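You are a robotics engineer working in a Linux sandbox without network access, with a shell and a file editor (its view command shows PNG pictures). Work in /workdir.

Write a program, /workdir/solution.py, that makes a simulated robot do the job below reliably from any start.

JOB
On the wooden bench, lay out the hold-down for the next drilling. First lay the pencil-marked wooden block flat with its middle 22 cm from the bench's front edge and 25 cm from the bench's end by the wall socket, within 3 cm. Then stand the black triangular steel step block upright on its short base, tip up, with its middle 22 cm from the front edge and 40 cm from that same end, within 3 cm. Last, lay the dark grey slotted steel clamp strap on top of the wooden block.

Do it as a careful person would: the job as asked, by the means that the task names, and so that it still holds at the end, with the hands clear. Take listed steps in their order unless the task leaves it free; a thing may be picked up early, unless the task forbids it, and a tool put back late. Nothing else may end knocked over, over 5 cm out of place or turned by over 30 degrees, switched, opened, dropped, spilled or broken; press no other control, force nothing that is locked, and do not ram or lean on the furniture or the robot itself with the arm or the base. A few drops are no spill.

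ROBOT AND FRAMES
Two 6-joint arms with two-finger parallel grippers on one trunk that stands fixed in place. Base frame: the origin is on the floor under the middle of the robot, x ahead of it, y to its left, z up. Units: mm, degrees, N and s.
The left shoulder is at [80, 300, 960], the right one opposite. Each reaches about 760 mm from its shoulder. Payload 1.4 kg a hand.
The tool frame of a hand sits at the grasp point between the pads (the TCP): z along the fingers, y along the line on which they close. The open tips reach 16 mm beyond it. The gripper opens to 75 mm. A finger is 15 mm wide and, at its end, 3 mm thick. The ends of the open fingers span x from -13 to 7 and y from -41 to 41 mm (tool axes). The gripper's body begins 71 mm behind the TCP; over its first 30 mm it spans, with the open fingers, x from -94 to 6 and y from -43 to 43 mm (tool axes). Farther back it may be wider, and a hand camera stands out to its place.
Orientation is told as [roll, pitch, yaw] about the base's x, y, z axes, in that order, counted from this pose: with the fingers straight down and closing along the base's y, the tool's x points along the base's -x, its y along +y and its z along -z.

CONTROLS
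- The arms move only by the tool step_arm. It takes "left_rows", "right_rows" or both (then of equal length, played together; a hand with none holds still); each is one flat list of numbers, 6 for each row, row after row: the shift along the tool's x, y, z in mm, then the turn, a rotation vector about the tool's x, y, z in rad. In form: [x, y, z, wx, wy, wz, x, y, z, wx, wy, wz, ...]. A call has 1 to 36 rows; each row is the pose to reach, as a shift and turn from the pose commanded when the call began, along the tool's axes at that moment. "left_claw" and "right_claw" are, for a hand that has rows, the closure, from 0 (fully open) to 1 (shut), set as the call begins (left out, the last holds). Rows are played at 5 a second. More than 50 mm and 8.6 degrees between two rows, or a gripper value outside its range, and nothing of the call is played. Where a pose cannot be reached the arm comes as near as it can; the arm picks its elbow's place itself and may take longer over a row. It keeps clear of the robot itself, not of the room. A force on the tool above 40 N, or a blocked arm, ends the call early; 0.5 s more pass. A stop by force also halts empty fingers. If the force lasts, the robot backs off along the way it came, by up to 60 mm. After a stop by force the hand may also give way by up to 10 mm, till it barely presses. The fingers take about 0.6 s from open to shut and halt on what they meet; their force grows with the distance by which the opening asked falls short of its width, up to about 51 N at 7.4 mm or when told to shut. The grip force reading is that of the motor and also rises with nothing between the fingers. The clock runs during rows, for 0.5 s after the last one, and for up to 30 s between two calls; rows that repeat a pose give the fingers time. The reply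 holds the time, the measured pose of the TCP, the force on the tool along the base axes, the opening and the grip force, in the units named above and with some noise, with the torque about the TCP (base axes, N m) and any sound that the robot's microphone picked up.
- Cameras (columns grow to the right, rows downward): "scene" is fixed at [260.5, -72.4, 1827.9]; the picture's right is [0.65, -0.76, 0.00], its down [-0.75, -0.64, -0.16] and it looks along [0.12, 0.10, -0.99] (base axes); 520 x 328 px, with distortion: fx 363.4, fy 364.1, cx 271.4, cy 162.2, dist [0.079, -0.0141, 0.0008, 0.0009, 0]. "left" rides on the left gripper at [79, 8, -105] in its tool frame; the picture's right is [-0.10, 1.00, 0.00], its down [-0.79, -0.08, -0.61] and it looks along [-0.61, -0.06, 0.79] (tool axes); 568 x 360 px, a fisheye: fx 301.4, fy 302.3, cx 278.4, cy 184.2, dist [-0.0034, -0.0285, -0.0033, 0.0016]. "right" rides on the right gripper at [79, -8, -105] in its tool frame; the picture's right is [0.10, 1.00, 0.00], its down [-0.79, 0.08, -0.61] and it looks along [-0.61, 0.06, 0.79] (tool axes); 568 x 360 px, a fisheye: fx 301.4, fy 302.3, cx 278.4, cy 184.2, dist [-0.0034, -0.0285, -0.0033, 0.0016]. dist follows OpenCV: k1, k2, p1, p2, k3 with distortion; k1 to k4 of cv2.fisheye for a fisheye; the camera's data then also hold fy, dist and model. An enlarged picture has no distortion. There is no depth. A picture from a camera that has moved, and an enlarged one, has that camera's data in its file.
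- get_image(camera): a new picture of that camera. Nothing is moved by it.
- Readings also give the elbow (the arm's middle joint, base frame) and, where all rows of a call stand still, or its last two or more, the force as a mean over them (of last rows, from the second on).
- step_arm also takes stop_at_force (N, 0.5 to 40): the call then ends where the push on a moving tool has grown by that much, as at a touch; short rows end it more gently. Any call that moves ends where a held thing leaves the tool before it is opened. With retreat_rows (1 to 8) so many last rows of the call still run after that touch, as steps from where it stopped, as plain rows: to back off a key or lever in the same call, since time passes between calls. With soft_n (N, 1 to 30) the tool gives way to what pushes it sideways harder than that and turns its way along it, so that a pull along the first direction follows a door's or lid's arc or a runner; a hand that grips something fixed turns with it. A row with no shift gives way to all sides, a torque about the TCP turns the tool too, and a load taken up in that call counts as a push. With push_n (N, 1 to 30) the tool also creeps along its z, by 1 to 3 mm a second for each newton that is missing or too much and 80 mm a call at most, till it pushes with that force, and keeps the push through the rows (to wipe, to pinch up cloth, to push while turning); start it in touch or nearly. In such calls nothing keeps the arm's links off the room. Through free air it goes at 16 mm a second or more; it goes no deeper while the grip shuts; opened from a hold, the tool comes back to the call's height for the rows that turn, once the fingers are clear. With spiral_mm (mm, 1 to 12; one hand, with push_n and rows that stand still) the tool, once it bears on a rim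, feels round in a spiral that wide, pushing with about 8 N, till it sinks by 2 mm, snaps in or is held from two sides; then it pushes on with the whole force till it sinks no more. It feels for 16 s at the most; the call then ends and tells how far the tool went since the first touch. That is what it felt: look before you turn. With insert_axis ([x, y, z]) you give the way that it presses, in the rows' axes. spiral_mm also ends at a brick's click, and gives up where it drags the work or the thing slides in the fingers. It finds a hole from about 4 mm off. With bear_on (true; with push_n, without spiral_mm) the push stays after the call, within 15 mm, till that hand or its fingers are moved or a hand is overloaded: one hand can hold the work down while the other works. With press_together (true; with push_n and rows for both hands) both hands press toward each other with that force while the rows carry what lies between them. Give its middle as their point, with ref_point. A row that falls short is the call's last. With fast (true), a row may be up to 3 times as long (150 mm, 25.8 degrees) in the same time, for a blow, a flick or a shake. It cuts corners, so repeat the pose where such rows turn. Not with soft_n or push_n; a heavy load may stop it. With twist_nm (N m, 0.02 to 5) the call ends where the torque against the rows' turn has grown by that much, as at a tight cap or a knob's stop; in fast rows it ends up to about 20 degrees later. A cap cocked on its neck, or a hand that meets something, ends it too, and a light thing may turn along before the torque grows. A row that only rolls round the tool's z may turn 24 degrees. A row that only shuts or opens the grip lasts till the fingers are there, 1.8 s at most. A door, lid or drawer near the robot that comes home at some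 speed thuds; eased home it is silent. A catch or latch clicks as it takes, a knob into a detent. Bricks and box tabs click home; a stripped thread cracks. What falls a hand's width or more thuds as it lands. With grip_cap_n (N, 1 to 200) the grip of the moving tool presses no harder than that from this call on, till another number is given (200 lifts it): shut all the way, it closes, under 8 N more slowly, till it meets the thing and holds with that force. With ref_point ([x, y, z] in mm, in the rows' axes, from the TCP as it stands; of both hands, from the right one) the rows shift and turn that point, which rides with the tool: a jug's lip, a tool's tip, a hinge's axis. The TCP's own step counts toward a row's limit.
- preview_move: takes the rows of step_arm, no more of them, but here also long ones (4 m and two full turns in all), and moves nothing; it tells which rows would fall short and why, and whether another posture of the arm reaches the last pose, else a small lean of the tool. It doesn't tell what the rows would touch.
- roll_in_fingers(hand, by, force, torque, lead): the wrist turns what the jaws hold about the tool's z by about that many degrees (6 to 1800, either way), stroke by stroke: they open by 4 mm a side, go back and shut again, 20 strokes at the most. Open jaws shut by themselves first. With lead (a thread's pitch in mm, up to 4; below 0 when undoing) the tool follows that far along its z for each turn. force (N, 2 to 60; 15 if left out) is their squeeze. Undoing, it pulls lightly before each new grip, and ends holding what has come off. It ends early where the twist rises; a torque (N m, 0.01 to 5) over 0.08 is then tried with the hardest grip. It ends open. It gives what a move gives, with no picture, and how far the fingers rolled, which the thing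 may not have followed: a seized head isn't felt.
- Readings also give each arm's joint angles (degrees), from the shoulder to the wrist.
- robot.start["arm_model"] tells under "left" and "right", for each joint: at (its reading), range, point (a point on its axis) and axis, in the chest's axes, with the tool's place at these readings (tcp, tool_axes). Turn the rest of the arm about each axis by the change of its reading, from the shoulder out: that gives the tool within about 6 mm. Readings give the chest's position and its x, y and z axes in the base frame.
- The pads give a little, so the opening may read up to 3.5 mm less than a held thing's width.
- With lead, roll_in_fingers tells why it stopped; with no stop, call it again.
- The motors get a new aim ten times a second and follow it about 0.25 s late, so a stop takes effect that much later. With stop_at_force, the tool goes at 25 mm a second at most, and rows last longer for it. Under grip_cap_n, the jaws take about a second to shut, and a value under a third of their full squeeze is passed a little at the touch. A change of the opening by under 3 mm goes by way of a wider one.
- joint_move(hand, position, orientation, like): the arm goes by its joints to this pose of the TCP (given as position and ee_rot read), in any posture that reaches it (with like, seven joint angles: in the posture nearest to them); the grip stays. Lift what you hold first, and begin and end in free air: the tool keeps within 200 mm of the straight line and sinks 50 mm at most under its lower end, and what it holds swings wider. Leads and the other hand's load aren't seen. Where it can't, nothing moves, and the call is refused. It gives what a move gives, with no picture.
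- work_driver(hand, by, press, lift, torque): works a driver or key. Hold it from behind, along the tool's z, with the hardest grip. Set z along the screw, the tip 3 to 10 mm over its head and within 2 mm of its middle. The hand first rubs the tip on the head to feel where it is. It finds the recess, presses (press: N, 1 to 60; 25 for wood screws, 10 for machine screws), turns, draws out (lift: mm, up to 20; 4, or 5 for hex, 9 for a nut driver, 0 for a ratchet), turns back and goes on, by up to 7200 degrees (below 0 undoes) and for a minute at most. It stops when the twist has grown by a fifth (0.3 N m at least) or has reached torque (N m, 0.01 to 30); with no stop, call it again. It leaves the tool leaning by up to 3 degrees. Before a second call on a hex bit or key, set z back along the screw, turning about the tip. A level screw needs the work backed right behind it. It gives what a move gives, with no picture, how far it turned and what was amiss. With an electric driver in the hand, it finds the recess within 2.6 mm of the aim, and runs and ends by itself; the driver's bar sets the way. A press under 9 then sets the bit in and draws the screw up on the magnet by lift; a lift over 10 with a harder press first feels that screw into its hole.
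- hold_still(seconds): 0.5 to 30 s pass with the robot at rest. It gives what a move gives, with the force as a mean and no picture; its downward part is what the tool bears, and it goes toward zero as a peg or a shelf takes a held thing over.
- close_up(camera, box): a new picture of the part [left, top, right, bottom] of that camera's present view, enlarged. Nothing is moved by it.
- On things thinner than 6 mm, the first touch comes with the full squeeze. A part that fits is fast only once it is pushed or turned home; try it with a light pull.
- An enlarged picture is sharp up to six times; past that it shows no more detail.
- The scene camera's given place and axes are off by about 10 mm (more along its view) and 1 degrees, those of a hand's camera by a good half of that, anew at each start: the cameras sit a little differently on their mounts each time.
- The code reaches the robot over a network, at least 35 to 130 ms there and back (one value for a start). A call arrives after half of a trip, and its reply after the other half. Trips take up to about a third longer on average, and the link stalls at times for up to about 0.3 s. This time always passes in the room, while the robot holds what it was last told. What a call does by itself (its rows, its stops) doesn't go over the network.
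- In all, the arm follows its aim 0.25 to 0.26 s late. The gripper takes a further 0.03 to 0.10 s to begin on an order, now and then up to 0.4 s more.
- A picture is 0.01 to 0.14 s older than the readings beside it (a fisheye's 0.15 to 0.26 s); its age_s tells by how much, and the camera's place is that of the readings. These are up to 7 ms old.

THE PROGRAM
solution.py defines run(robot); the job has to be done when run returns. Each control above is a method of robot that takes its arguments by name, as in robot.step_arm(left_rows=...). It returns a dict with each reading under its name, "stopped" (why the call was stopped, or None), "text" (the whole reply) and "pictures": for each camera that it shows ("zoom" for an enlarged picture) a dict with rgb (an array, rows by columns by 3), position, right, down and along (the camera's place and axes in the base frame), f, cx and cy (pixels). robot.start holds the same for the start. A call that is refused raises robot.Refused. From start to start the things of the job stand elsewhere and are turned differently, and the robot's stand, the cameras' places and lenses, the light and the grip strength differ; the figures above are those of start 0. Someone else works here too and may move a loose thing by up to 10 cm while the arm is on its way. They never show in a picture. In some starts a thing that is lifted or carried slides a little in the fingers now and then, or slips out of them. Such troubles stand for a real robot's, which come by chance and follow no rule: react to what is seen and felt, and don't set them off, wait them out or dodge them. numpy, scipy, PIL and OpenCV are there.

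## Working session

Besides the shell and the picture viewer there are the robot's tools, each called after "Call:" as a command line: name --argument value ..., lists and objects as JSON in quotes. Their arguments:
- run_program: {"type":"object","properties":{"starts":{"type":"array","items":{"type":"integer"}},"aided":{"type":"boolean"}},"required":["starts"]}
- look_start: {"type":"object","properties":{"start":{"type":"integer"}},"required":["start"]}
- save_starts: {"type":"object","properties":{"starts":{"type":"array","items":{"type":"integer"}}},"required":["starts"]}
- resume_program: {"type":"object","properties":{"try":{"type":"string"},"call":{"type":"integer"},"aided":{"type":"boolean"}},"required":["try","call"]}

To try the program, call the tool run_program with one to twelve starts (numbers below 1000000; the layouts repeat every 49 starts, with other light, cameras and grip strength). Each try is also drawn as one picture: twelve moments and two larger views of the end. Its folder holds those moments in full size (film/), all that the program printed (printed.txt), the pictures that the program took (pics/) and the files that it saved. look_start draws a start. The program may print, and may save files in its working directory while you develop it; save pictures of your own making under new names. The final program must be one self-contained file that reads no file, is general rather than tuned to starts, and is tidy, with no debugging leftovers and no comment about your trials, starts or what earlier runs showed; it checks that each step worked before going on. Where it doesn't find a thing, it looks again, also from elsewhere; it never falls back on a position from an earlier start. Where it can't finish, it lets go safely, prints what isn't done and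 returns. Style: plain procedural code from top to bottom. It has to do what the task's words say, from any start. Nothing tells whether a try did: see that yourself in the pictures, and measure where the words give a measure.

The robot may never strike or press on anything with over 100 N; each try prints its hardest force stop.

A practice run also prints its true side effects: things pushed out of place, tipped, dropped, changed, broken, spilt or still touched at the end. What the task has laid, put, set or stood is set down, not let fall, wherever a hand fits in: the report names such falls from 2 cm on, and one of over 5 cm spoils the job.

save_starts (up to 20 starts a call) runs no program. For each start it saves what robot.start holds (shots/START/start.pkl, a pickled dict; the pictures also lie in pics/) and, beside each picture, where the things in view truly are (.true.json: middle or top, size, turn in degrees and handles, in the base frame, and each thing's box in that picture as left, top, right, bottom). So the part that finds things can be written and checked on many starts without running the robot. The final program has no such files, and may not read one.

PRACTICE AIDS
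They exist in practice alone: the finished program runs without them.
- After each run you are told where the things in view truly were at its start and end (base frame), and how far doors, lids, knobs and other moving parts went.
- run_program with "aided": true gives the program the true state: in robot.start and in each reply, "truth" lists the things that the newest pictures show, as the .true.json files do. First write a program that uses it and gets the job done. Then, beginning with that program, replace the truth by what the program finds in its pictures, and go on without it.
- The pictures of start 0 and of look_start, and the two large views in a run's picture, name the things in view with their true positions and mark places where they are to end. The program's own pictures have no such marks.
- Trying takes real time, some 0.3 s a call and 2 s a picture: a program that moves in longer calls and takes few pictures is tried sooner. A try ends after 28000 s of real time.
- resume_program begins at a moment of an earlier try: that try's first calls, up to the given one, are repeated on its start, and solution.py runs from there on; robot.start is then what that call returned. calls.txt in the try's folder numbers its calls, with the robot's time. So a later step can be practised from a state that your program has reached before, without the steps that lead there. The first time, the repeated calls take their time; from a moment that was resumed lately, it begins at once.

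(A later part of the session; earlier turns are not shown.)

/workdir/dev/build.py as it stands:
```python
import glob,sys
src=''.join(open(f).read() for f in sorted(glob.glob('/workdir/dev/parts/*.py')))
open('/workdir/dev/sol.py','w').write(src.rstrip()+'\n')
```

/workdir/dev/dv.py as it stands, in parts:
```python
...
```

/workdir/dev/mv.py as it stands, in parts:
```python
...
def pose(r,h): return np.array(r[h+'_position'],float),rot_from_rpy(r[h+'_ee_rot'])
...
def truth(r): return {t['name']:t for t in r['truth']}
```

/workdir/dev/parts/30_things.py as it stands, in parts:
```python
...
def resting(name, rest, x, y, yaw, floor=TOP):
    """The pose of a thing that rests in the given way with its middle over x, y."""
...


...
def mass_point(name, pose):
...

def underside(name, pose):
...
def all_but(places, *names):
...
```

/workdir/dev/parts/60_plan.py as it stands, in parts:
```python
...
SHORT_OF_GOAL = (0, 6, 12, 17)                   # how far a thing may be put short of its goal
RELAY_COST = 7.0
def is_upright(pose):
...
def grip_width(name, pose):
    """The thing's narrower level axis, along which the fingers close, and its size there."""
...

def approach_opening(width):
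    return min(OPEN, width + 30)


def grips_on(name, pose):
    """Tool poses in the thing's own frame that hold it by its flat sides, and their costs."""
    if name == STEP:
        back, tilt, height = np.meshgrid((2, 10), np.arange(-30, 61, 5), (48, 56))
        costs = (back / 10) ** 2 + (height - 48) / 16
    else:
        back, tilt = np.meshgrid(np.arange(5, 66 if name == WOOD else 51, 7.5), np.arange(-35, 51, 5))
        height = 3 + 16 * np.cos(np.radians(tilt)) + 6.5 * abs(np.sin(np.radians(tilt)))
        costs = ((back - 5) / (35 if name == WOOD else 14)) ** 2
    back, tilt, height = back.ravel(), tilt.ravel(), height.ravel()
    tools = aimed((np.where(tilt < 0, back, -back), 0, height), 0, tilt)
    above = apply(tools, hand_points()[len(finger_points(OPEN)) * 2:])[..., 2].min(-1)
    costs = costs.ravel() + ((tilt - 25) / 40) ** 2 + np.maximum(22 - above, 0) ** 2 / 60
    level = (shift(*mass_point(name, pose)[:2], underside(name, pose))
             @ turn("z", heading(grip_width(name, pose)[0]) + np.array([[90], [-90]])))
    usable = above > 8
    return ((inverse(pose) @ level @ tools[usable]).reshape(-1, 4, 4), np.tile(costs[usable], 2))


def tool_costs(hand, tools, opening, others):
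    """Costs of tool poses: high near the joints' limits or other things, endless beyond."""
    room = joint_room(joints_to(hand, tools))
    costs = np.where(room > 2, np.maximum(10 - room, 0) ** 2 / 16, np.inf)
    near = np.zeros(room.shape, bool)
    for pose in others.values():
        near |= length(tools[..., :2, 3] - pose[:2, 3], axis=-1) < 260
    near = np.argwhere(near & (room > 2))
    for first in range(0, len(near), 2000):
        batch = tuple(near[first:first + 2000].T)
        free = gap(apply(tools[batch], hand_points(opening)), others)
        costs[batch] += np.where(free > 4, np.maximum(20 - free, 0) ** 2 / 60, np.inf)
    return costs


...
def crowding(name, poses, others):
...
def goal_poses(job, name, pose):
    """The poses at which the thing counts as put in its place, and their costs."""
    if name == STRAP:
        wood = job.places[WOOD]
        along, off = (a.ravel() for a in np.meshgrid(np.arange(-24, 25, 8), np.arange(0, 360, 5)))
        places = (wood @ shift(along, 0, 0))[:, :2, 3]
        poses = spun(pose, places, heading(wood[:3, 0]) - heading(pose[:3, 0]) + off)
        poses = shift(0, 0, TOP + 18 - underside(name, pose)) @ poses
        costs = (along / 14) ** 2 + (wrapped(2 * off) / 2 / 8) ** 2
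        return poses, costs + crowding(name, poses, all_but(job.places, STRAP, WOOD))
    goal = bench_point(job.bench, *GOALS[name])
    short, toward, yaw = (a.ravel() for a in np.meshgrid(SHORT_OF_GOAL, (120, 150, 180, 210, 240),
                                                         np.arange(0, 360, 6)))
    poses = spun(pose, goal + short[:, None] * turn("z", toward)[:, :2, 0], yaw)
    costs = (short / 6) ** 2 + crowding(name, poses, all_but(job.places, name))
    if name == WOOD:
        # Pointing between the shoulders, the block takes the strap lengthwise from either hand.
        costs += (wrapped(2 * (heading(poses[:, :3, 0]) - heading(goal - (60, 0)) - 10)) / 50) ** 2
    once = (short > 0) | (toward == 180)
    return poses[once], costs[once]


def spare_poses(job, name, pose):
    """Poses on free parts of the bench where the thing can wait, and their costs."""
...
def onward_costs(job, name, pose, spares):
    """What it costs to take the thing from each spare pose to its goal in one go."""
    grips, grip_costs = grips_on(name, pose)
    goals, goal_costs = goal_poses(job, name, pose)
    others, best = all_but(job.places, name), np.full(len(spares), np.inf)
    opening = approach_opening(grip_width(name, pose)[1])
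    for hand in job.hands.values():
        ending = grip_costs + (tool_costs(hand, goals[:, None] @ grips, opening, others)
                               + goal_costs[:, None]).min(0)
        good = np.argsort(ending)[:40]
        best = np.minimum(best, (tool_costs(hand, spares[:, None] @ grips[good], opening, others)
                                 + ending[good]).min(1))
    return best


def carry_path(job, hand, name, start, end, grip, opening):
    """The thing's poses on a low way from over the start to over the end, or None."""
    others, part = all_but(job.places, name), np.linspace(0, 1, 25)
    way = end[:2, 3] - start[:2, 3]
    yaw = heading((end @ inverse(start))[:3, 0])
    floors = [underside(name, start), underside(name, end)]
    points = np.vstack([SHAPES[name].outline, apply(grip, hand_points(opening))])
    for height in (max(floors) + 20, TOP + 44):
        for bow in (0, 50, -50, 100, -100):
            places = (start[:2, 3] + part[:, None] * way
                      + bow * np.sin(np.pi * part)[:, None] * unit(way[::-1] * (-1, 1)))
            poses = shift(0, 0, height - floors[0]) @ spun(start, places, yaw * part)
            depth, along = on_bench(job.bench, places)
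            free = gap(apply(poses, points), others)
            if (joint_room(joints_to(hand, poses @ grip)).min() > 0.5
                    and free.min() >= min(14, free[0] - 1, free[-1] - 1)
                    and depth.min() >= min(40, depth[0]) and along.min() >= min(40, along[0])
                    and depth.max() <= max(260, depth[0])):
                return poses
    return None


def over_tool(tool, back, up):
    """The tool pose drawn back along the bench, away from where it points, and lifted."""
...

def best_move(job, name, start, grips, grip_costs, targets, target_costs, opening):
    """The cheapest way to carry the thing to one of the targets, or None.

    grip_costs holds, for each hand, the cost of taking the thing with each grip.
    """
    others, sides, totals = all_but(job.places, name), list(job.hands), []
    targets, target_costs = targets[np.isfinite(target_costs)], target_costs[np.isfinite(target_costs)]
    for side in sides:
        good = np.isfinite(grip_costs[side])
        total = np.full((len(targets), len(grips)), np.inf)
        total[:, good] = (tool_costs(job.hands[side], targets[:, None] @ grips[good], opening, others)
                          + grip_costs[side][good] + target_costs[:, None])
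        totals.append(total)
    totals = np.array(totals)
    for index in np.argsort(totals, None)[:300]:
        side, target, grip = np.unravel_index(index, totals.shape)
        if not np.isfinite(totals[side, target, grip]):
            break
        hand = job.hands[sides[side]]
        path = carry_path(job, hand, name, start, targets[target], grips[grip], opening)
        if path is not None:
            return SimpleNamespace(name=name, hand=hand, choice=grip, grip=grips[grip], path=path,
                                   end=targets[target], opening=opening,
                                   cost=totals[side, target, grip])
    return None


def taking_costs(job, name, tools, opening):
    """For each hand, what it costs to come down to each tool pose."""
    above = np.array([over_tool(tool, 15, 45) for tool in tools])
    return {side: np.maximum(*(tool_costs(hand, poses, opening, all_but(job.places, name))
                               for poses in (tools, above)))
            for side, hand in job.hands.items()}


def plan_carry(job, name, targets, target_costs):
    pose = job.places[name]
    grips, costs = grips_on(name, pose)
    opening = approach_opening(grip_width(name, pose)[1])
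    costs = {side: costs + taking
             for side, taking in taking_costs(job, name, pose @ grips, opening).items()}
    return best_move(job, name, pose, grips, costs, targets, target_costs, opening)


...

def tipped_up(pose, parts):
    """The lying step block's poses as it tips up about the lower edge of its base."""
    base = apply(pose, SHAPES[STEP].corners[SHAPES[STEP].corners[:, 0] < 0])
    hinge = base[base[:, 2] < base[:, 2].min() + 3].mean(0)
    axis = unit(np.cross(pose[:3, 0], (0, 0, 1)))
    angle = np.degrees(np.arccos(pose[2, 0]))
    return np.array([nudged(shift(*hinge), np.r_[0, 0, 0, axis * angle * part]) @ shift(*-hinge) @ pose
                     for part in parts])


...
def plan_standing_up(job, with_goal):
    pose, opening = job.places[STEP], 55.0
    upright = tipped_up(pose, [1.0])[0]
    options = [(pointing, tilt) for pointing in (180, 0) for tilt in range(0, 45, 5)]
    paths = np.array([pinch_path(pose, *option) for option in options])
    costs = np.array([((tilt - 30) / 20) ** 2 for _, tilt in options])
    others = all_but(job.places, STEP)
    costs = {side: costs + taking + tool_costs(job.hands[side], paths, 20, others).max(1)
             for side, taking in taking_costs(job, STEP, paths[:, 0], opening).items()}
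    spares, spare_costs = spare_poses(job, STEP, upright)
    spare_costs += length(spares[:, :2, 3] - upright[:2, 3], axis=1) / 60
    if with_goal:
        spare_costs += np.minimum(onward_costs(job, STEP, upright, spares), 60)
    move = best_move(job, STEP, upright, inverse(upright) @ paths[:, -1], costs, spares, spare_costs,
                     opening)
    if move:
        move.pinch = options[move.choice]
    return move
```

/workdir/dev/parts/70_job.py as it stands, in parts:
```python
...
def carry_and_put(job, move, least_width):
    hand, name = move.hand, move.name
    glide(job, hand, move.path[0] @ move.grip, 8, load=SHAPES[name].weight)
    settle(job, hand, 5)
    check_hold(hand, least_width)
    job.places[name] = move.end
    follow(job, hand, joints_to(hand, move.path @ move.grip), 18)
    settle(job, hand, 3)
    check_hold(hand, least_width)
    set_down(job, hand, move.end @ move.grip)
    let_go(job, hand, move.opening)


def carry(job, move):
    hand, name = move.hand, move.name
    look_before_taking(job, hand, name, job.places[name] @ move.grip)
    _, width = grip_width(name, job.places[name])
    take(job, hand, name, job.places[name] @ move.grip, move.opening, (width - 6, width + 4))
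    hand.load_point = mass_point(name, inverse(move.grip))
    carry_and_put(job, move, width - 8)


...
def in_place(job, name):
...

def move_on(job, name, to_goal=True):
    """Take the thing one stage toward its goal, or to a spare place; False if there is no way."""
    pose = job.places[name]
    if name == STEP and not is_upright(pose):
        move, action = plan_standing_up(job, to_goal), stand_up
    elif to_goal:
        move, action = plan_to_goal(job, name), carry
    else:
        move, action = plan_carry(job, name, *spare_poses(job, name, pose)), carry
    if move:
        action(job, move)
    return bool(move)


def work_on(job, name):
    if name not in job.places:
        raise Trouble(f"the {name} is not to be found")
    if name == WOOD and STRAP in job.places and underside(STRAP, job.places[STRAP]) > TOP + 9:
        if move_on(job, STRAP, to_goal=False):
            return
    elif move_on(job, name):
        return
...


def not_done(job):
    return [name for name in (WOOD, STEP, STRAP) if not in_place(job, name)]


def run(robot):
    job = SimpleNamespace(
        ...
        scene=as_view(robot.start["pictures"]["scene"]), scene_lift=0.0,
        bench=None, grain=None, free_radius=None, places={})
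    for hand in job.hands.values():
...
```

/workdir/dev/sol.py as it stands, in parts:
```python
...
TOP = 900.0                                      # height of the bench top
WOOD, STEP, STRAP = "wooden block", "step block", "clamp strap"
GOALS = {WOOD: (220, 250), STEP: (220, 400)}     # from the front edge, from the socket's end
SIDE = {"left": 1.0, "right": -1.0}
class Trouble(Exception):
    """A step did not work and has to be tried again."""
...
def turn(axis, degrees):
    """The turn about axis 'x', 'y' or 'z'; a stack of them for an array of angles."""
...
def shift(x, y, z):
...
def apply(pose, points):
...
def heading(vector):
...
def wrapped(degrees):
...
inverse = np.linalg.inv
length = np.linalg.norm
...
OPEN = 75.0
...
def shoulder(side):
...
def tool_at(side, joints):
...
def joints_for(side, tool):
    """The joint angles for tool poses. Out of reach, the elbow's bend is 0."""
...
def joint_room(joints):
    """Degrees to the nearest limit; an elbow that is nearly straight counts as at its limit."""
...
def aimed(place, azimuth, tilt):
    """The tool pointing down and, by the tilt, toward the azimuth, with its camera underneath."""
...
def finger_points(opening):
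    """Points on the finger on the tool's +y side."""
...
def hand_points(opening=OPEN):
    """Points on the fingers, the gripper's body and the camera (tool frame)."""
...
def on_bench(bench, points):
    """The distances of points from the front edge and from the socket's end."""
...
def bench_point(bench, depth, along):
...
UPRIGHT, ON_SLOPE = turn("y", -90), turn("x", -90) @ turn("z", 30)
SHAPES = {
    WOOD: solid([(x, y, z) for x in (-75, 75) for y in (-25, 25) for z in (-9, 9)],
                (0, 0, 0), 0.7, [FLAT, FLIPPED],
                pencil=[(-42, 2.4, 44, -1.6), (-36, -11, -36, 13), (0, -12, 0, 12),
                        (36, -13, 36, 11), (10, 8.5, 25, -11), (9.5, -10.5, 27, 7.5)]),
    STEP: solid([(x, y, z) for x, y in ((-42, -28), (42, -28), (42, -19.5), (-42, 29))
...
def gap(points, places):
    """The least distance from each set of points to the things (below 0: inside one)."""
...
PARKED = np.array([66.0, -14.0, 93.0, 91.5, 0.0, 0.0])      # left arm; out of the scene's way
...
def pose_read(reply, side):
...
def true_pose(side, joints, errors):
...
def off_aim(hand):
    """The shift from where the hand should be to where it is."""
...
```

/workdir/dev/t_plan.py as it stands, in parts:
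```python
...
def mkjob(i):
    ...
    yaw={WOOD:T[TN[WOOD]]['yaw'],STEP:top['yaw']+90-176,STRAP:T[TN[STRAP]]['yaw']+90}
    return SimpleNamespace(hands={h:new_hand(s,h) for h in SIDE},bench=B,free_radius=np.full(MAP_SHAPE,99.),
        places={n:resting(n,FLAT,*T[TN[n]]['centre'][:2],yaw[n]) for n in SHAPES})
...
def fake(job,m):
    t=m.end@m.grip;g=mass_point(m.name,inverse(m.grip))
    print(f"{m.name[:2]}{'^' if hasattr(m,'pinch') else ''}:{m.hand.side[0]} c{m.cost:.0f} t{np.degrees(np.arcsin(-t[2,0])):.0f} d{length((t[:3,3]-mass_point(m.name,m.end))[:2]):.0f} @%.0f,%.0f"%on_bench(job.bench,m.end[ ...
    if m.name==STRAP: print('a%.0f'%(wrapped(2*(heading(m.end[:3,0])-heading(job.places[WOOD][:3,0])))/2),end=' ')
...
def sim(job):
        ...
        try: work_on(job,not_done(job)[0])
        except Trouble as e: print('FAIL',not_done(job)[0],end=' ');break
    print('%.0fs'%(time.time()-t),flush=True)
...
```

```bash
cd /workdir/dev; python - <<'EOF'
from dv import *
r=np.arange(250,760,2.)
for z in (919,):
  print('tilt/az',list(range(0,100,10)))
  for t in (-45,-35,-25,-10,0,10,20,30,35,40,45,50):
    o=[]
    for a in range(0,100,10):
        T=aimed((60+r,300,z),a+(180 if t<0 else 0),t)
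        g=joint_room(joints_for('left',T))>3
        o.append('%3d-%3d'%(r[g].min(),r[g].max()) if g.any() else '   -   ')
    print('%3d'%t,*o)
EOF
python t_plan.py | cut -c1-200 | sed 's/wo:.*st:[lr]/../' 
```

```text
tilt/az [0, 10, 20, 30, 40, 50, 60, 70, 80, 90]
-45    -       -       -       -    250-268 250-380 250-590 250-550 250-506 250-432
-35    -       -       -       -    250-252 250-374 250-574 250-540 250-506 250-454
-25    -       -       -       -       -    250-344 250-556 250-530 250-504 250-466
-10    -       -       -       -       -       -    250-526 250-512 250-494 250-474
  0 250-434 250-434 250-436 250-438 250-442 250-448 250-454 250-460 250-468 250-476
 10 250-482 250-482 250-482 250-482 250-482 250-482 250-482 250-482 250-478 250-474
 20 250-526 250-526 250-524 250-520 250-516 250-510 250-504 250-496 250-488 250-470
 30 250-572 250-570 250-566 250-560 250-550 250-538 250-526 250-510 250-494 250-462
 35 250-594 250-592 250-588 250-580 250-568 250-554 250-536 250-516 250-496 250-454
 40 250-618 250-616 250-610 250-600 250-586 250-568 250-546 250-524 250-498 250-444
 45 250-640 250-636 250-630 250-618 250-604 250-582 250-558 250-530 250-498 264-430
 50 250-660 250-658 250-650 250-638 250-620 250-598 250-568 250-536 250-496 332-408
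0 .. c0 t45 d2 @220,400 | cl:l c18 t30 d50 @196,253 a-10 | 5s
1 .. c1 t55 d2 @220,400 | cl:r c26 t25 d5 @60,480 a-57 | cl:l c18 t30 d50 @196,253 a-10 | 4s
2 .. c0 t50 d2 @220,400 | cl:r c25 t40 d5 @100,400 a-81 | cl:l c17 t25 d50 @196,253 a-5 | 6s
3 .. c0 t30 d2 @220,400 | cl:r c35 t45 d35 @100,360 a-76 | cl:l c19 t30 d50 @196,250 a-10 | 5s
4 .. c0 t45 d2 @220,400 | cl:r c19 t35 d50 @196,253 a10 | 4s
5 .. c0 t45 d2 @220,400 | cl:r c19 t35 d50 @196,253 a10 | 4s
6 .. c0 t50 d2 @220,400 | cl:r c24 t25 d5 @60,440 a-88 | cl:l c17 t25 d50 @196,253 a-5 | 5s
7 .. c0 t40 d2 @220,400 | cl:r c22 t40 d50 @197,245 a15 | 3s
8 .. c0 t40 d2 @220,400 | cl:r c27 t25 d5 @60,360 a-67 | cl:l c20 t35 d50 @197,245 a-10 | 3s
9 .. c1 t40 d2 @220,400 | cl:r c25 t25 d5 @180,480 a9 | cl:r c25 t25 d5 @180,480 a-21 | cl:r c18 t30 d50 @196,253 a10 | 10s
10 .. c0 t50 d2 @220,400 | cl:r c25 t25 d5 @60,440 a-69 | cl:l c17 t20 d50 @196,253 a-5 | 5s
11 .. c0 t50 d2 @220,400 | cl:r c18 t30 d5 @60,280 a6 | cl:l c10 t-30 d5 @220,250 a15 | 7s
12 .. c1 t55 d2 @220,400 | cl:r c27 t30 d5 @60,440 a-88 | cl:l c19 t35 d50 @196,253 a-10 | 3s
13 .. c0 t30 d2 @220,400 | cl:r c18 t30 d50 @196,250 a10 | 4s
14 .. c0 t45 d2 @220,400 | cl:r c21 t40 d50 @196,253 a15 | 3s
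15 .. c0 t45 d2 @220,400 | FAIL clamp strap 3s
16 .. c2 t40 d2 @220,400 | cl:r c29 t35 d28 @60,400 a57 | cl:r c21 t25 d5 @60,400 a57 | cl:r c21 t25 d5 @60,400 a57 | cl:r c21 t25 d5 @60,400 a5
17 .. c0 t35 d2 @220,400 | cl:r c26 t25 d5 @100,480 a-86 | cl:r c26 t0 d5 @100,480 a-86 | cl:r c26 t0 d5 @100,480 a-86 | cl:r c26 t0 d5 @100,48
18 .. c0 t40 d2 @220,400 | cl:r c22 t40 d50 @197,245 a15 | 3s
19 .. c0 t25 d2 @220,400 | FAIL clamp strap 5s
20 .. c0 t45 d2 @220,400 | cl:r c27 t30 d5 @60,440 a-74 | cl:l c20 t35 d50 @196,250 a-10 | 3s
21 .. c1 t55 d2 @220,400 | cl:r c18 t25 d50 @196,253 a-5 | 6s
22 .. c0 t45 d2 @220,400 | cl:r c28 t-35 d5 @60,440 a-69 | cl:l c18 t25 d50 @196,253 a-5 | 5s
23 .. c0 t45 d2 @220,400 | cl:r c19 t35 d50 @196,253 a10 | 5s
24 .. c0 t30 d2 @220,400 | cl:r c25 t25 d5 @60,480 a-70 | cl:r c19 t30 d50 @196,250 a10 | 7s
25 .. c3 t60 d10 @220,400 | cl:r c27 t30 d5 @60,520 a-42 | cl:l c20 t35 d50 @196,253 a-10 | 2s
26 .. c0 t30 d2 @220,400 | cl:r c26 t20 d5 @100,480 a-87 | cl:r c26 t0 d5 @100,480 a78 | cl:r c18 t30 d50 @196,250 a10 | 7s
27 .. c0 t45 d2 @220,400 | FAIL clamp strap 3s
28 .. c0 t50 d2 @220,400 | cl:r c21 t40 d50 @196,253 a15 | 4s
29 .. c0 t45 d2 @220,400 | cl:l c23 t40 d50 @196,253 a-15 | 4s
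30 .. c0 t45 d2 @220,400 | FAIL clamp strap 4s
31 .. c0 t40 d2 @220,400 | cl:r c23 t40 d50 @197,245 a20 | 3s
32 .. c0 t45 d2 @220,400 | cl:r c19 t35 d50 @196,253 a10 | 5s
33 .. c1 t55 d2 @220,400 | cl:r c17 t20 d50 @196,253 a5 | 6s
34 .. c0 t30 d2 @220,400 | cl:r c25 t25 d5 @100,520 a-79 | cl:r c26 t15 d5 @100,520 a26 | cl:r c18 t30 d50 @196,250 a10 | 7s
35 .. c0 t45 d2 @220,400 | cl:r c25 t25 d5 @60,440 a-69 | cl:l c18 t25 d50 @196,253 a-5 | 5s
36 .. c0 t45 d2 @220,400 | cl:r c27 t0 d5 @60,440 a-58 | cl:l c19 t35 d50 @196,247 a-10 | 3s
37 .. c0 t45 d2 @220,400 | cl:r c19 t35 d50 @196,253 a10 | 4s
38 .. c0 t50 d2 @220,400 | cl:l c20 t35 d50 @196,253 a-10 | 5s
39 .. c0 t45 d2 @220,400 | cl:r c24 t45 d50 @196,250 a20 | 3s
40 .. c0 t45 d2 @220,400 | cl:r c19 t35 d50 @196,253 a10 | 4s
41 .. c1 t55 d2 @220,400 | cl:r c26 t25 d5 @60,400 a90 | cl:l c18 t30 d50 @196,253 a-10 | 4s
42 .. c1 t55 d2 @220,400 | FAIL clamp strap 2s
43 .. c0 t45 d2 @220,400 | cl:r c19 t35 d50 @196,253 a10 | 5s
44 .. c0 t45 d2 @220,400 | cl:r c25 t25 d5 @60,440 a-73 | cl:l c18 t25 d50 @196,253 a-5 | 6s
45 .. c1 t55 d2 @220,400 | cl:r c17 t20 d50 @196,253 a5 | 7s
46 .. c0 t45 d2 @220,400 | cl:l c21 t40 d50 @196,253 a-15 | 4s
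47 .. c0 t45 d2 @220,400 | cl:r c25 t25 d5 @60,440 a-69 | cl:l c18 t25 d50 @196,253 a-5 | 6s
48 .. c0 t30 d2 @220,400 | cl:r c25 t25 d5 @60,520 a-84 | cl:r c25 t15 d5 @60,520 a-84 | cl:r c25 t15 d5 @60,520 a-84 | cl:r c25 t15 d5 @60,520
```

```bash
cd /workdir/dev; python - <<'EOF'
s=open('parts/60_plan.py').read()
s=s.replace('''def tool_costs(''','''def on_wood(name, pose):
    return name == STRAP and underside(name, pose) > TOP + 9


def obstacles(job, name, pose):
    """The things that a hand must keep off while it holds this one at the pose."""
    return all_but(job.places, name, WOOD if on_wood(name, pose) else None)


def tool_costs(''')
s=s.replace("crowding(name, poses, all_but(job.places, STRAP, WOOD))","crowding(name, poses, obstacles(job, name, poses[0]))")
s=s.replace('''        ending = grip_costs + (tool_costs(hand, goals[:, None] @ grips, opening, others)
                               + goal_costs[:, None]).min(0)''','''        placing = tool_costs(hand, goals[:, None] @ grips, opening, obstacles(job, name, goals[0]))
        ending = grip_costs + (placing + goal_costs[:, None]).min(0)''')
s=s.replace('''    others, sides, totals = all_but(job.places, name), list(job.hands), []
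''','''    others, sides, totals = obstacles(job, name, targets[0]), list(job.hands), []
''')
s=s.replace('''tool_costs(hand, poses, opening, all_but(job.places, name))
''','''tool_costs(hand, poses, opening, others)
''').replace('''    above = np.array([over_tool(tool, 15, 45) for tool in tools])
''','''    above = np.array([over_tool(tool, 15, 45) for tool in tools])
    others = obstacles(job, name, job.places[name])
''')
open('parts/60_plan.py','w').write(s)
s=open('parts/70_job.py').read()
s=s.replace("underside(STRAP, job.places[STRAP]) > TOP + 9","on_wood(STRAP, job.places[STRAP])")
open('parts/70_job.py','w').write(s)
s=open('t_plan.py').read()
s=s.replace("print('FAIL',not_done(job)[0],end=' ');break","p=job.places[STRAP];d=p[:2,3]-shoulder('right')[:2];print('FAIL',not_done(job)[0],p[:2,3],'r%.0f az%.0f'%(length(d),wrapped(2*(heading(p[:3,0])-heading(d)))/2),np.round(on_bench(job.bench,p[:3,3])),end=' ');break")
open('t_plan.py','w').write(s)
EOF
(python t_plan.py $(seq 0 2 48) > /tmp/o1 & sleep 1; python t_plan.py $(seq 1 2 48) >/tmp/o2; wait); sort -n /tmp/o1 /tmp/o2| sed 's/wo:.*st:[lr][^|]*|//; s/@220,250//'| cut -c1-130
```

```text
0  cl:l c0 t40 d12  a0 | 3s
1  cl:r c8 t25 d5 @60,520 a-57 | cl:l c1 t45 d12  a0 | 3s
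2  cl:r c9 t40 d5 @100,480 a-51 | cl:l c0 t40 d5  a0 | 4s
3  cl:r c17 t45 d35 @220,560 a14 | cl:r c8 t30 d5 @220,560 a-1 | cl:r c8 t30 d5 @220,560 a-31 | cl:r c8 t30 d5 @220,560 a-31 | cl:
4  cl:r c3 t45 d13 @204,252 a5 | 2s
5  cl:r c2 t45 d12 @212,251 a5 | 3s
6  cl:r c8 t25 d5 @100,480 a-43 | cl:l c0 t40 d5  a-0 | 4s
7  cl:r c9 t45 d27 @204,247 a15 | 3s
8  cl:r c10 t25 d5 @60,400 a-67 | cl:l c3 t45 d20 @212,248 a-5 | 4s
9  cl:r c8 t25 d5 @180,480 a-21 | cl:r c1 t45 d5  a0 | 10s
10  cl:r c8 t25 d5 @60,520 a-69 | cl:l c0 t40 d5  a0 | 5s
11  cl:r c1 t45 d12  a0 | 4s
12  cl:r c9 t30 d5 @60,480 a-88 | cl:l c1 t45 d12  a0 | 3s
13  cl:r c1 t45 d12  a0 | 2s
14  cl:r c7 t45 d5 @196,253 a15 | 5s
15  FAIL clamp strap [ 598. -238.] r542 az-69 [228. 538.] 4s
16  cl:r c14 t35 d28 @220,480 a27 | cl:r c7 t25 d5 @220,480 a27 | cl:r c7 t25 d5 @220,480 a27 | cl:r c7 t25 d5 @220,480 a27 | cl:r
17  cl:r c8 t25 d5 @180,480 a4 | cl:r c1 t45 d12 @212,250 a0 | 10s
18  cl:r c9 t45 d27 @204,247 a15 | 3s
19  FAIL clamp strap [ 578. -321.] r518 az81 [258. 571.] 5s
20  cl:r c9 t30 d5 @60,440 a-74 | cl:l c2 t45 d12 @212,250 a0 | 3s
21  cl:r c1 t35 d5 @204,252 a0 | 4s
22  cl:r c6 t45 d20 @212,251 a5 | 2s
23  cl:r c2 t45 d12 @212,251 a5 | 3s
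24  cl:r c1 t45 d12 @212,250 a0 | 2s
25  cl:r c10 t25 d5 @60,520 a-27 | cl:l c3 t45 d20 @212,251 a-5 | 1s
26  cl:r c8 t25 d5 @180,520 a3 | cl:r c8 t25 d5 @180,520 a-42 | cl:r c1 t45 d13 @212,250 a0 | 16s
27  FAIL clamp strap [ 647. -261.] r588 az89 [277. 561.] 4s
28  cl:r c9 t45 d27 @196,253 a10 | 3s
29  cl:l c2 t45 d12  a0 | 3s
30  FAIL clamp strap [ 622. -223.] r567 az84 [252. 523.] 3s
31  cl:r c11 t45 d20 @197,245 a20 | 3s
32  cl:l c1 t45 d5  a-0 | 3s
33  cl:r c1 t35 d5 @204,252 a0 | 4s
34  cl:r c1 t45 d12 @212,250 a0 | 3s
35  cl:r c4 t45 d20 @212,251 a5 | 2s
36  cl:r c9 t0 d5 @60,480 a-43 | cl:l c1 t45 d12 @212,249 a0 | 5s
37  cl:r c4 t45 d5 @204,252 a10 | 2s
38  cl:l c1 t45 d12  a0 | 2s
39  cl:r c9 t25 d5 @60,480 a-53 | cl:l c2 t45 d12 @212,250 a0 | 2s
40  cl:r c2 t45 d13 @212,251 a5 | 2s
41  cl:r c9 t25 d5 @60,480 a90 | cl:l c2 t45 d12  a-0 | 3s
42  FAIL clamp strap [ 680. -169.] r634 az55 [260. 519.] 2s
43  cl:r c2 t45 d13 @212,251 a5 | 3s
44  cl:r c4 t45 d20 @212,251 a5 | 2s
45  cl:r c0 t35 d5  a0 | 3s
46  cl:l c1 t45 d12  a0 | 2s
47  cl:r c4 t45 d20 @212,251 a5 | 2s
48  cl:r c1 t45 d12 @212,250 a0 | 2s
```

```bash
cd /workdir/dev; python - <<'EOF'
s=open('parts/60_plan.py').read()
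i=s.index("def grips_on");j=s.index("def on_wood")
s=s[:i]+'''def combinations(*choices):
    return (values.ravel() for values in np.meshgrid(*choices))


def tip_depth(tilt):
    """How far the fingertips reach below the TCP."""
    return 16 * np.cos(np.radians(tilt)) + 6.5 * abs(np.sin(np.radians(tilt)))


def as_grips(name, pose, tools, costs, opening):
    """From tool poses about a level frame under the thing's centre of mass, and from either end
    of it: those that keep off bench and thing, in the thing's own frame, and their costs."""
    above = apply(tools, hand_points()[len(finger_points(OPEN)) * 2:])[..., 2].min(-1)
    costs = np.tile(np.where(above > 8, costs + np.maximum(22 - above, 0) ** 2 / 60, np.inf), 2)
    level = (shift(*mass_point(name, pose)[:2], underside(name, pose))
             @ turn("z", heading(grip_width(name, pose)[0]) + np.array([[90], [-90]])))
    grips = (inverse(pose) @ level @ tools).reshape(-1, 4, 4)
    usable = np.isfinite(costs) & (gap(apply(grips, hand_points(opening)), {name: np.eye(4)}) > 5)
    return grips[usable], costs[usable], opening


def grips_on(name, pose):
    """Grips that hold the thing by its flat sides, their costs, and the opening to come with."""
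    if name == STEP:
        back, tilt, height = combinations((2, 10), np.arange(-30, 61, 5), (48, 56))
        costs = (back / 10) ** 2 + (height - 48) / 16
    else:
        back, tilt = combinations(np.arange(5, 66 if name == WOOD else 51, 7.5), np.arange(-35, 51, 5))
        height = 3 + tip_depth(tilt)
        costs = ((back - 5) / (35 if name == WOOD else 14)) ** 2
    tools = aimed((np.where(tilt < 0, back, -back), 0, height), 0, tilt)
    return as_grips(name, pose, tools, costs + ((tilt - 25) / 40) ** 2,
                    min(OPEN, grip_width(name, pose)[1] + 30))


def slanting_grips(name, pose):
    """Shallow grips at a slant to the thing, which are good enough to drag it."""
    back, tilt, slant = combinations(np.arange(-10, 51, 10), np.arange(20, 56, 4), np.arange(-50, 51, 10))
    tools = shift(-back, 0, 0) @ turn("z", slant) @ aimed((-6, 0, 8 + tip_depth(tilt)), 0, tilt)
    return as_grips(name, pose, tools, (back / 25) ** 2 + (slant / 20) ** 2, OPEN)


'''+s[j:]
i=s.index("def approach_opening");j=s.index("def combinations")
s=s[:i]+s[j:]
s=s.replace('''(a.ravel() for a in np.meshgrid(np.arange(-24, 25, 8), np.arange(0, 360, 5)))''','''combinations(np.arange(-24, 25, 8), np.arange(0, 360, 5))''')
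s=s.replace('''(a.ravel() for a in np.meshgrid(SHORT_OF_GOAL, (120, 150, 180, 210, 240),
                                                         np.arange(0, 360, 6)))''','''combinations(SHORT_OF_GOAL, (120, 150, 180, 210, 240), np.arange(0, 360, 6))''')
s=s.replace('''(a.ravel() for a in np.meshgrid(
        np.arange(60, 241, 40), np.arange(80, 601, 40), np.arange(0, 360, 15)))''','''combinations(np.arange(80, 201, 40), np.arange(80, 601, 40), np.arange(0, 360, 15))''')
s=s.replace('''    grips, grip_costs = grips_on(name, pose)
    goals''','''    grips, grip_costs, opening = grips_on(name, pose)
    goals''').replace('''    opening = approach_opening(grip_width(name, pose)[1])
    for hand''','''    for hand''')
i=s.index("def plan_carry");j=s.index("def tipped_up")
s=s[:i]+'''def plan_carry(job, name, targets, target_costs, lifted=True):
    pose = job.places[name]
    grips, costs, opening = (grips_on if lifted else slanting_grips)(name, pose)
    costs = {side: costs + taking
             for side, taking in taking_costs(job, name, pose @ grips, opening).items()}
    return best_move(job, name, pose, grips, costs, targets, target_costs, opening, lifted)


def plan_relay(job, name, later, lifted=True):
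    """To a spare place from which the thing can go to its goal once the bench is as in later."""
    pose = job.places[name]
    spares, costs = spare_poses(job, name, pose)
    unmoved = length(apply(spares, SHAPES[name].corners) - apply(pose, SHAPES[name].corners),
                     axis=-1).max(1) < 45
    costs += RELAY_COST + onward_costs(later, name, pose, spares)
    return plan_carry(job, name, spares, np.where(unmoved, np.inf, costs), lifted)


def plan_to_goal(job, name):
    """Straight to the goal, or to a spare place from which that goes much better."""
    direct = plan_carry(job, name, *goal_poses(job, name, job.places[name]))
    if direct and (direct.cost < RELAY_COST + 2 or job.moves[name] > 1):
        return direct
    return min(filter(None, (direct, plan_relay(job, name, job))), key=lambda move: move.cost,
               default=None)


def with_step_stood(job):
    """The job as it will be when the step block stands in its place."""
    stood = resting(STEP, UPRIGHT, *bench_point(job.bench, *GOALS[STEP]), heading(job.bench[:3, 1]))
    return SimpleNamespace(**dict(vars(job), places={**job.places, STEP: stood}))


'''+s[j:]
s=s.replace("def carry_path(job, hand, name, start, end, grip, opening):","def carry_path(job, hand, name, start, end, grip, opening, lifted):")
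s=s.replace("for height in (max(floors) + 20, TOP + 44):","for height in (max(floors) + 20, TOP + 44) if lifted else (TOP,):")
s=s.replace("(0, 50, -50, 100, -100)","(0, 50, -50, 100, -100, 150, -150)")
s=s.replace("targets, target_costs, opening):\n    \"\"\"The cheapest","targets, target_costs, opening, lifted):\n    \"\"\"The cheapest")
s=s.replace("grips[grip], opening)\n","grips[grip], opening, lifted)\n").replace("end=targets[target], opening=opening,","end=targets[target], opening=opening, lifted=lifted,")
s=s.replace("spares, spare_costs,\n                     opening)","spares, spare_costs,\n                     opening, True)")
s=s.replace('''    others, sides, totals = obstacles(job, name, targets[0]), list(job.hands), []
    targets, target_costs = targets[np.isfinite(target_costs)], target_costs[np.isfinite(target_costs)]
''','''    others, sides, totals = obstacles(job, name, targets[0]), list(job.hands), []
    best = np.argsort(target_costs)[:700]
    targets, target_costs = targets[best], target_costs[best]
''')
open('parts/60_plan.py','w').write(s)
s=open('parts/70_job.py').read()
i=s.index("def move_on");j=s.index("def not_done")
s=s[:i]+'''def plan_aside(job, name):
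    if name == STEP and not is_upright(job.places[name]):
        return plan_standing_up(job, with_goal=False)
    return plan_carry(job, name, *spare_poses(job, name, job.places[name]))


def next_move(job, name):
    """The move that brings the thing a stage nearer to its goal, or makes way for it."""
    if name not in job.places:
        raise Trouble(f"the {name} is not to be found")
    strap = job.places.get(STRAP)
    if name == WOOD and strap is not None and on_wood(STRAP, strap):
        return plan_aside(job, STRAP)
    if name == STEP and strap is not None and not job.moves[STRAP]:
        later = with_step_stood(job)
        if not plan_to_goal(later, STRAP):      # fetch it while there is room to do so
            move = plan_relay(job, STRAP, later) or plan_relay(job, STRAP, later, lifted=False)
            if move:
                return move
    if name == STEP and not is_upright(job.places[name]):
        move = plan_standing_up(job, with_goal=True)
    else:
        move = plan_to_goal(job, name) or name != STEP and plan_relay(job, name, job, lifted=False)
    goal = bench_point(job.bench, *GOALS[WOOD if name == STRAP else name])
    for other in sorted(all_but(job.places, name), key=lambda n: length(job.places[n][:2, 3] - goal)):
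        if not move and not in_place(job, other):
            move = plan_aside(job, other)
    return move


def work_on(job, name):
    move = next_move(job, name)
    if not move:
        raise Trouble(f"the arms have no way to bring the {name} to its place")
    (stand_up if move.pinch else carry)(job, move)
    job.moves[move.name] += 1


'''+s[j:]
s=s.replace("places={})","places={}, moves=dict.fromkeys(SHAPES, 0))")
s=s.replace("load=SHAPES[name].weight)\n    settle","load=SHAPES[name].weight * move.lifted)\n    settle")
s=s.replace("(width - 6, width + 4))","\n         (width - 6, width + 4 if move.lifted else OPEN - 5))")
open('parts/70_job.py','w').write(s)
s=open('parts/60_plan.py').read()
s=s.replace("cost=totals[side, target, grip])","cost=totals[side, target, grip], pinch=None)")
open('parts/60_plan.py','w').write(s)
s=open('t_plan.py').read()
s=s.replace("'^' if hasattr(m,'pinch') else ''","'^' if m.pinch else '' if m.lifted else '~%.0f'%(wrapped(2*heading(m.grip[:3,1])+180)/2)").replace("bench=B,","bench=B,moves=dict.fromkeys(SHAPES,0),")
open('t_plan.py','w').write(s)
EOF
(python t_plan.py 15 19 27 3 16 > /tmp/o1 & sleep 1; python t_plan.py 30 42 26 9 17 >/tmp/o2; wait); sort -n /tmp/o1 /tmp/o2| sed 's/@220,250//'| cut -c1-230
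```

```text
3 wo:l c1 t45 d12  | st^:r c1 t30 d14 @120,320 | st:r c0 t35 d2 @220,400 | cl:r c9 t45 d35 @204,250 a0 | 4s
9 wo:r c1 t40 d20  | st^:r c1 t30 d14 @120,360 | st:r c0 t35 d2 @220,400 | cl:r c8 t25 d5 @160,480 a-51 | cl:r c1 t45 d5 @220,250 a0 | 28s
15 wo:l c0 t40 d12  | cl~20:r c10 t44 d6 @80,480 a-53 | st^:r c1 t30 d14 @120,360 | st:r c0 t35 d2 @220,400 | cl:l c1 t45 d5 @220,250 a-0 | 6s
16 wo:r c0 t35 d5  | st^:r c1 t30 d14 @120,360 | st:r c0 t25 d2 @220,400 | cl:r c22 t35 d50 @200,520 a-18 | cl:r c0 t40 d5 @220,250 a0 | 23s
17 wo:l c1 t45 d12  | st^:r c1 t30 d14 @120,320 | st:r c0 t35 d2 @220,400 | cl:r c9 t40 d5 @160,480 a-11 | cl:r c1 t45 d12 @220,250 a5 | 11s
19 wo:l c0 t40 d5  | cl~-20:r c9 t44 d6 @200,560 a13 | st^:r c1 t30 d14 @120,360 | st:r c0 t25 d2 @220,400 | cl:r c0 t40 d5 @220,250 a-0 | 8s
26 wo:l c1 t45 d12  | st^:r c1 t30 d14 @120,320 | st:r c0 t35 d2 @220,400 | cl:r c1 t45 d12 @212,250 a0 | 2s
27 wo:l c0 t40 d12  | cl~-40:r c17 t48 d7 @80,480 a-48 | st^:r c1 t30 d14 @120,360 | st:r c0 t35 d2 @220,400 | cl:l c1 t45 d5 @220,250 a0 | 6s
30 wo:l c0 t40 d12  | cl~-40:r c13 t44 d6 @80,480 a-49 | st^:r c1 t30 d14 @120,360 | st:r c0 t35 d2 @220,400 | cl:l c1 t45 d5 @220,250 a0 | 5s
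42 wo:l c1 t45 d12  | cl~-30:r c13 t48 d25 @80,480 a-59 | st^:l c2 t35 d14 @80,320 | st:r c1 t55 d2 @220,400 | cl:l c1 t45 d5 @220,250 a0 | 3s
```

```bash
cd /workdir/dev; cat > tail.py <<'EOF'


# ======== development logging (not part of the final program)
import sys as _sys, pickle as _pk, time as _time, traceback as _tb
_LOG=[];_S=SimpleNamespace(t=0,truth={},job=None)
_TN={WOOD:'wooden block',STEP:'steel step block',STRAP:'steel clamp strap'}
np.set_printoptions(suppress=True,linewidth=200,precision=1)
class _Proxy:
    def __init__(s,r): s._r=r;s.start=r.start;s.Refused=r.Refused;_LOG.append(('start',{},r.start))
    def __getattr__(s,n):
        def f(**k):
            r=getattr(s._r,n)(**k);_LOG.append((n,k,r));_S.t=r.get('t',_S.t)
            if r.get('truth'): _S.truth.update({t['name']:t for t in r['truth']})
            if n=='step_arm':
                h=_S.job.hands['left' if 'left_rows' in k else 'right']
                rd=pose_read(r,h.side);q=joints_for(h.side,rd)
                print(f"   #{len(_LOG)-1} {_S.t:.0f}s {h.side[0]} n{len(k[h.side+'_rows'])//6}",true_pose(h.side,q,h.errors)[:3,3],'off',rd[:3,3]-tool_at(h.side,h.aim)[:3,3],'dq',q-h.aim,'w',r[h.side+'_grip_width'],'L%.1f'%h.load,r['stopped'] or '',file=_S.mv)
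            elif n=='joint_move': print('   JM',r['text'][-200:].replace('\n',' ') if r['stopped'] else '',r[k['hand']+'_position'],np.array(k['position']),file=_S.mv)
            return r
        return f
def _p(*a): print(f'#{len(_LOG)-1}',*a);print('>>',*a,file=_S.mv)
def _wrap(name,after=None,before=None):
    f=globals()[name]
    def g(*a,**k):
        if before: before(*a,**k)
        t=_time.process_time();r=f(*a,**k)
        if after: _S.dt=_time.process_time()-t;after(r,*a,**k)
        return r
    globals()[name]=g
def _desc(job,n,P):
    return '%s %.0f,%.0f z%.0f y%.0f r%d'%(n[:4] if n!=STRAP else 'strp',*on_bench(job.bench,P[:3,3]),underside(n,P)-TOP,heading(P[:3,2 if is_upright(P) else 0]),np.argmax([r[2,:3]@P[2,:3] for r in SHAPES[n].rests]))
def _places(r,job,*a): _p('PLACES',' | '.join(_desc(job,n,P) for n,P in job.places.items()))
def _tr(job,n):
    if not _S.truth: return ''
    _S.truth.pop(_TN[n],0);job.robot.get_image(camera='scene');t=_S.truth.get(_TN[n])
    return t and f"T{t['centre']} y{t['yaw']} t{t['tilt']} {t['foot_top_z']}"
def _setjob(job,*a): _S.job=job
_wrap('leave_start',before=_setjob)
_wrap('survey',_places);_wrap('get_bearings',lambda r,job:(_p('bench',job.bench[:2,3],'%.1f'%heading(job.bench[:3,0]),'lift %.0f'%job.scene_lift),_places(r,job)))
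_wrap('look',lambda r,job,h:_p('look',h.side[0],r[1],'m%.2f'%h.mount_match,h.errors[6:]))
_wrap('next_move',lambda m,job,n:m and _p('MOVE',m.hand.side,_desc(job,m.name,m.end),'c%.0f t%.0f'%(m.cost,np.degrees(np.arcsin(-(m.end@m.grip)[2,0]))),'pinch' if m.pinch else '' if m.lifted else 'drag','h%.0f'%(underside(m.name,m.path[0])-TOP),'%.0fs'%_S.dt))
_wrap('best_fit',lambda r,job,v,n,g:print('   fit',n,'%.2f'%r[0],r[1] is not None and _desc(job,n,r[1]),file=_S.mv))
_wrap('take',lambda r,job,h,n,*a:_p('took w',h.width,off_aim(h),_tr(job,n)))
_wrap('set_down',lambda r,job,h,*a:_p('down w',h.width,off_aim(h),_tr(job,_S.n)),lambda job,h,*a:(setattr(_S,'n',h.holds),_p('over w',h.width,off_aim(h),_tr(job,h.holds))))
_wrap('withdraw',before=lambda job:_p('WITHDRAW'))
_run=run
def run(robot):
    _sys.stdout=open('out.txt','w',buffering=1);_S.mv=open('mv.txt','w',buffering=1)
    try: _run(_Proxy(robot))
    except Exception: _tb.print_exc(file=_sys.stdout)
    _pk.dump(_LOG,open('log.pkl','wb'))
EOF
cat > mk.sh <<'EOF'
#!/bin/bash
cd /workdir/dev; python build.py
if [ "$1" = final ]; then cp sol.py ../solution.py; else cat sol.py tail.py > ../solution.py; fi
python -c "import runpy;runpy.run_path('/workdir/solution.py')" && python -m pyflakes sol.py 2>/dev/null; wc -l sol.py
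EOF
chmod +x mk.sh; ./mk.sh; python - <<'EOF'
from dv import *
for s in SIDE: print(tool_at(s,PARKED*(SIDE[s],1,1,1,1,1))[:3,3], apply(tool_at(s,PARKED),hand_points())[:,2].min())
EOF
```

```text
1449 sol.py
[ 141.33  482.68 1020.01] 1003.160196600871
[ 141.33 -482.68 1020.01] 1003.160196600871
```

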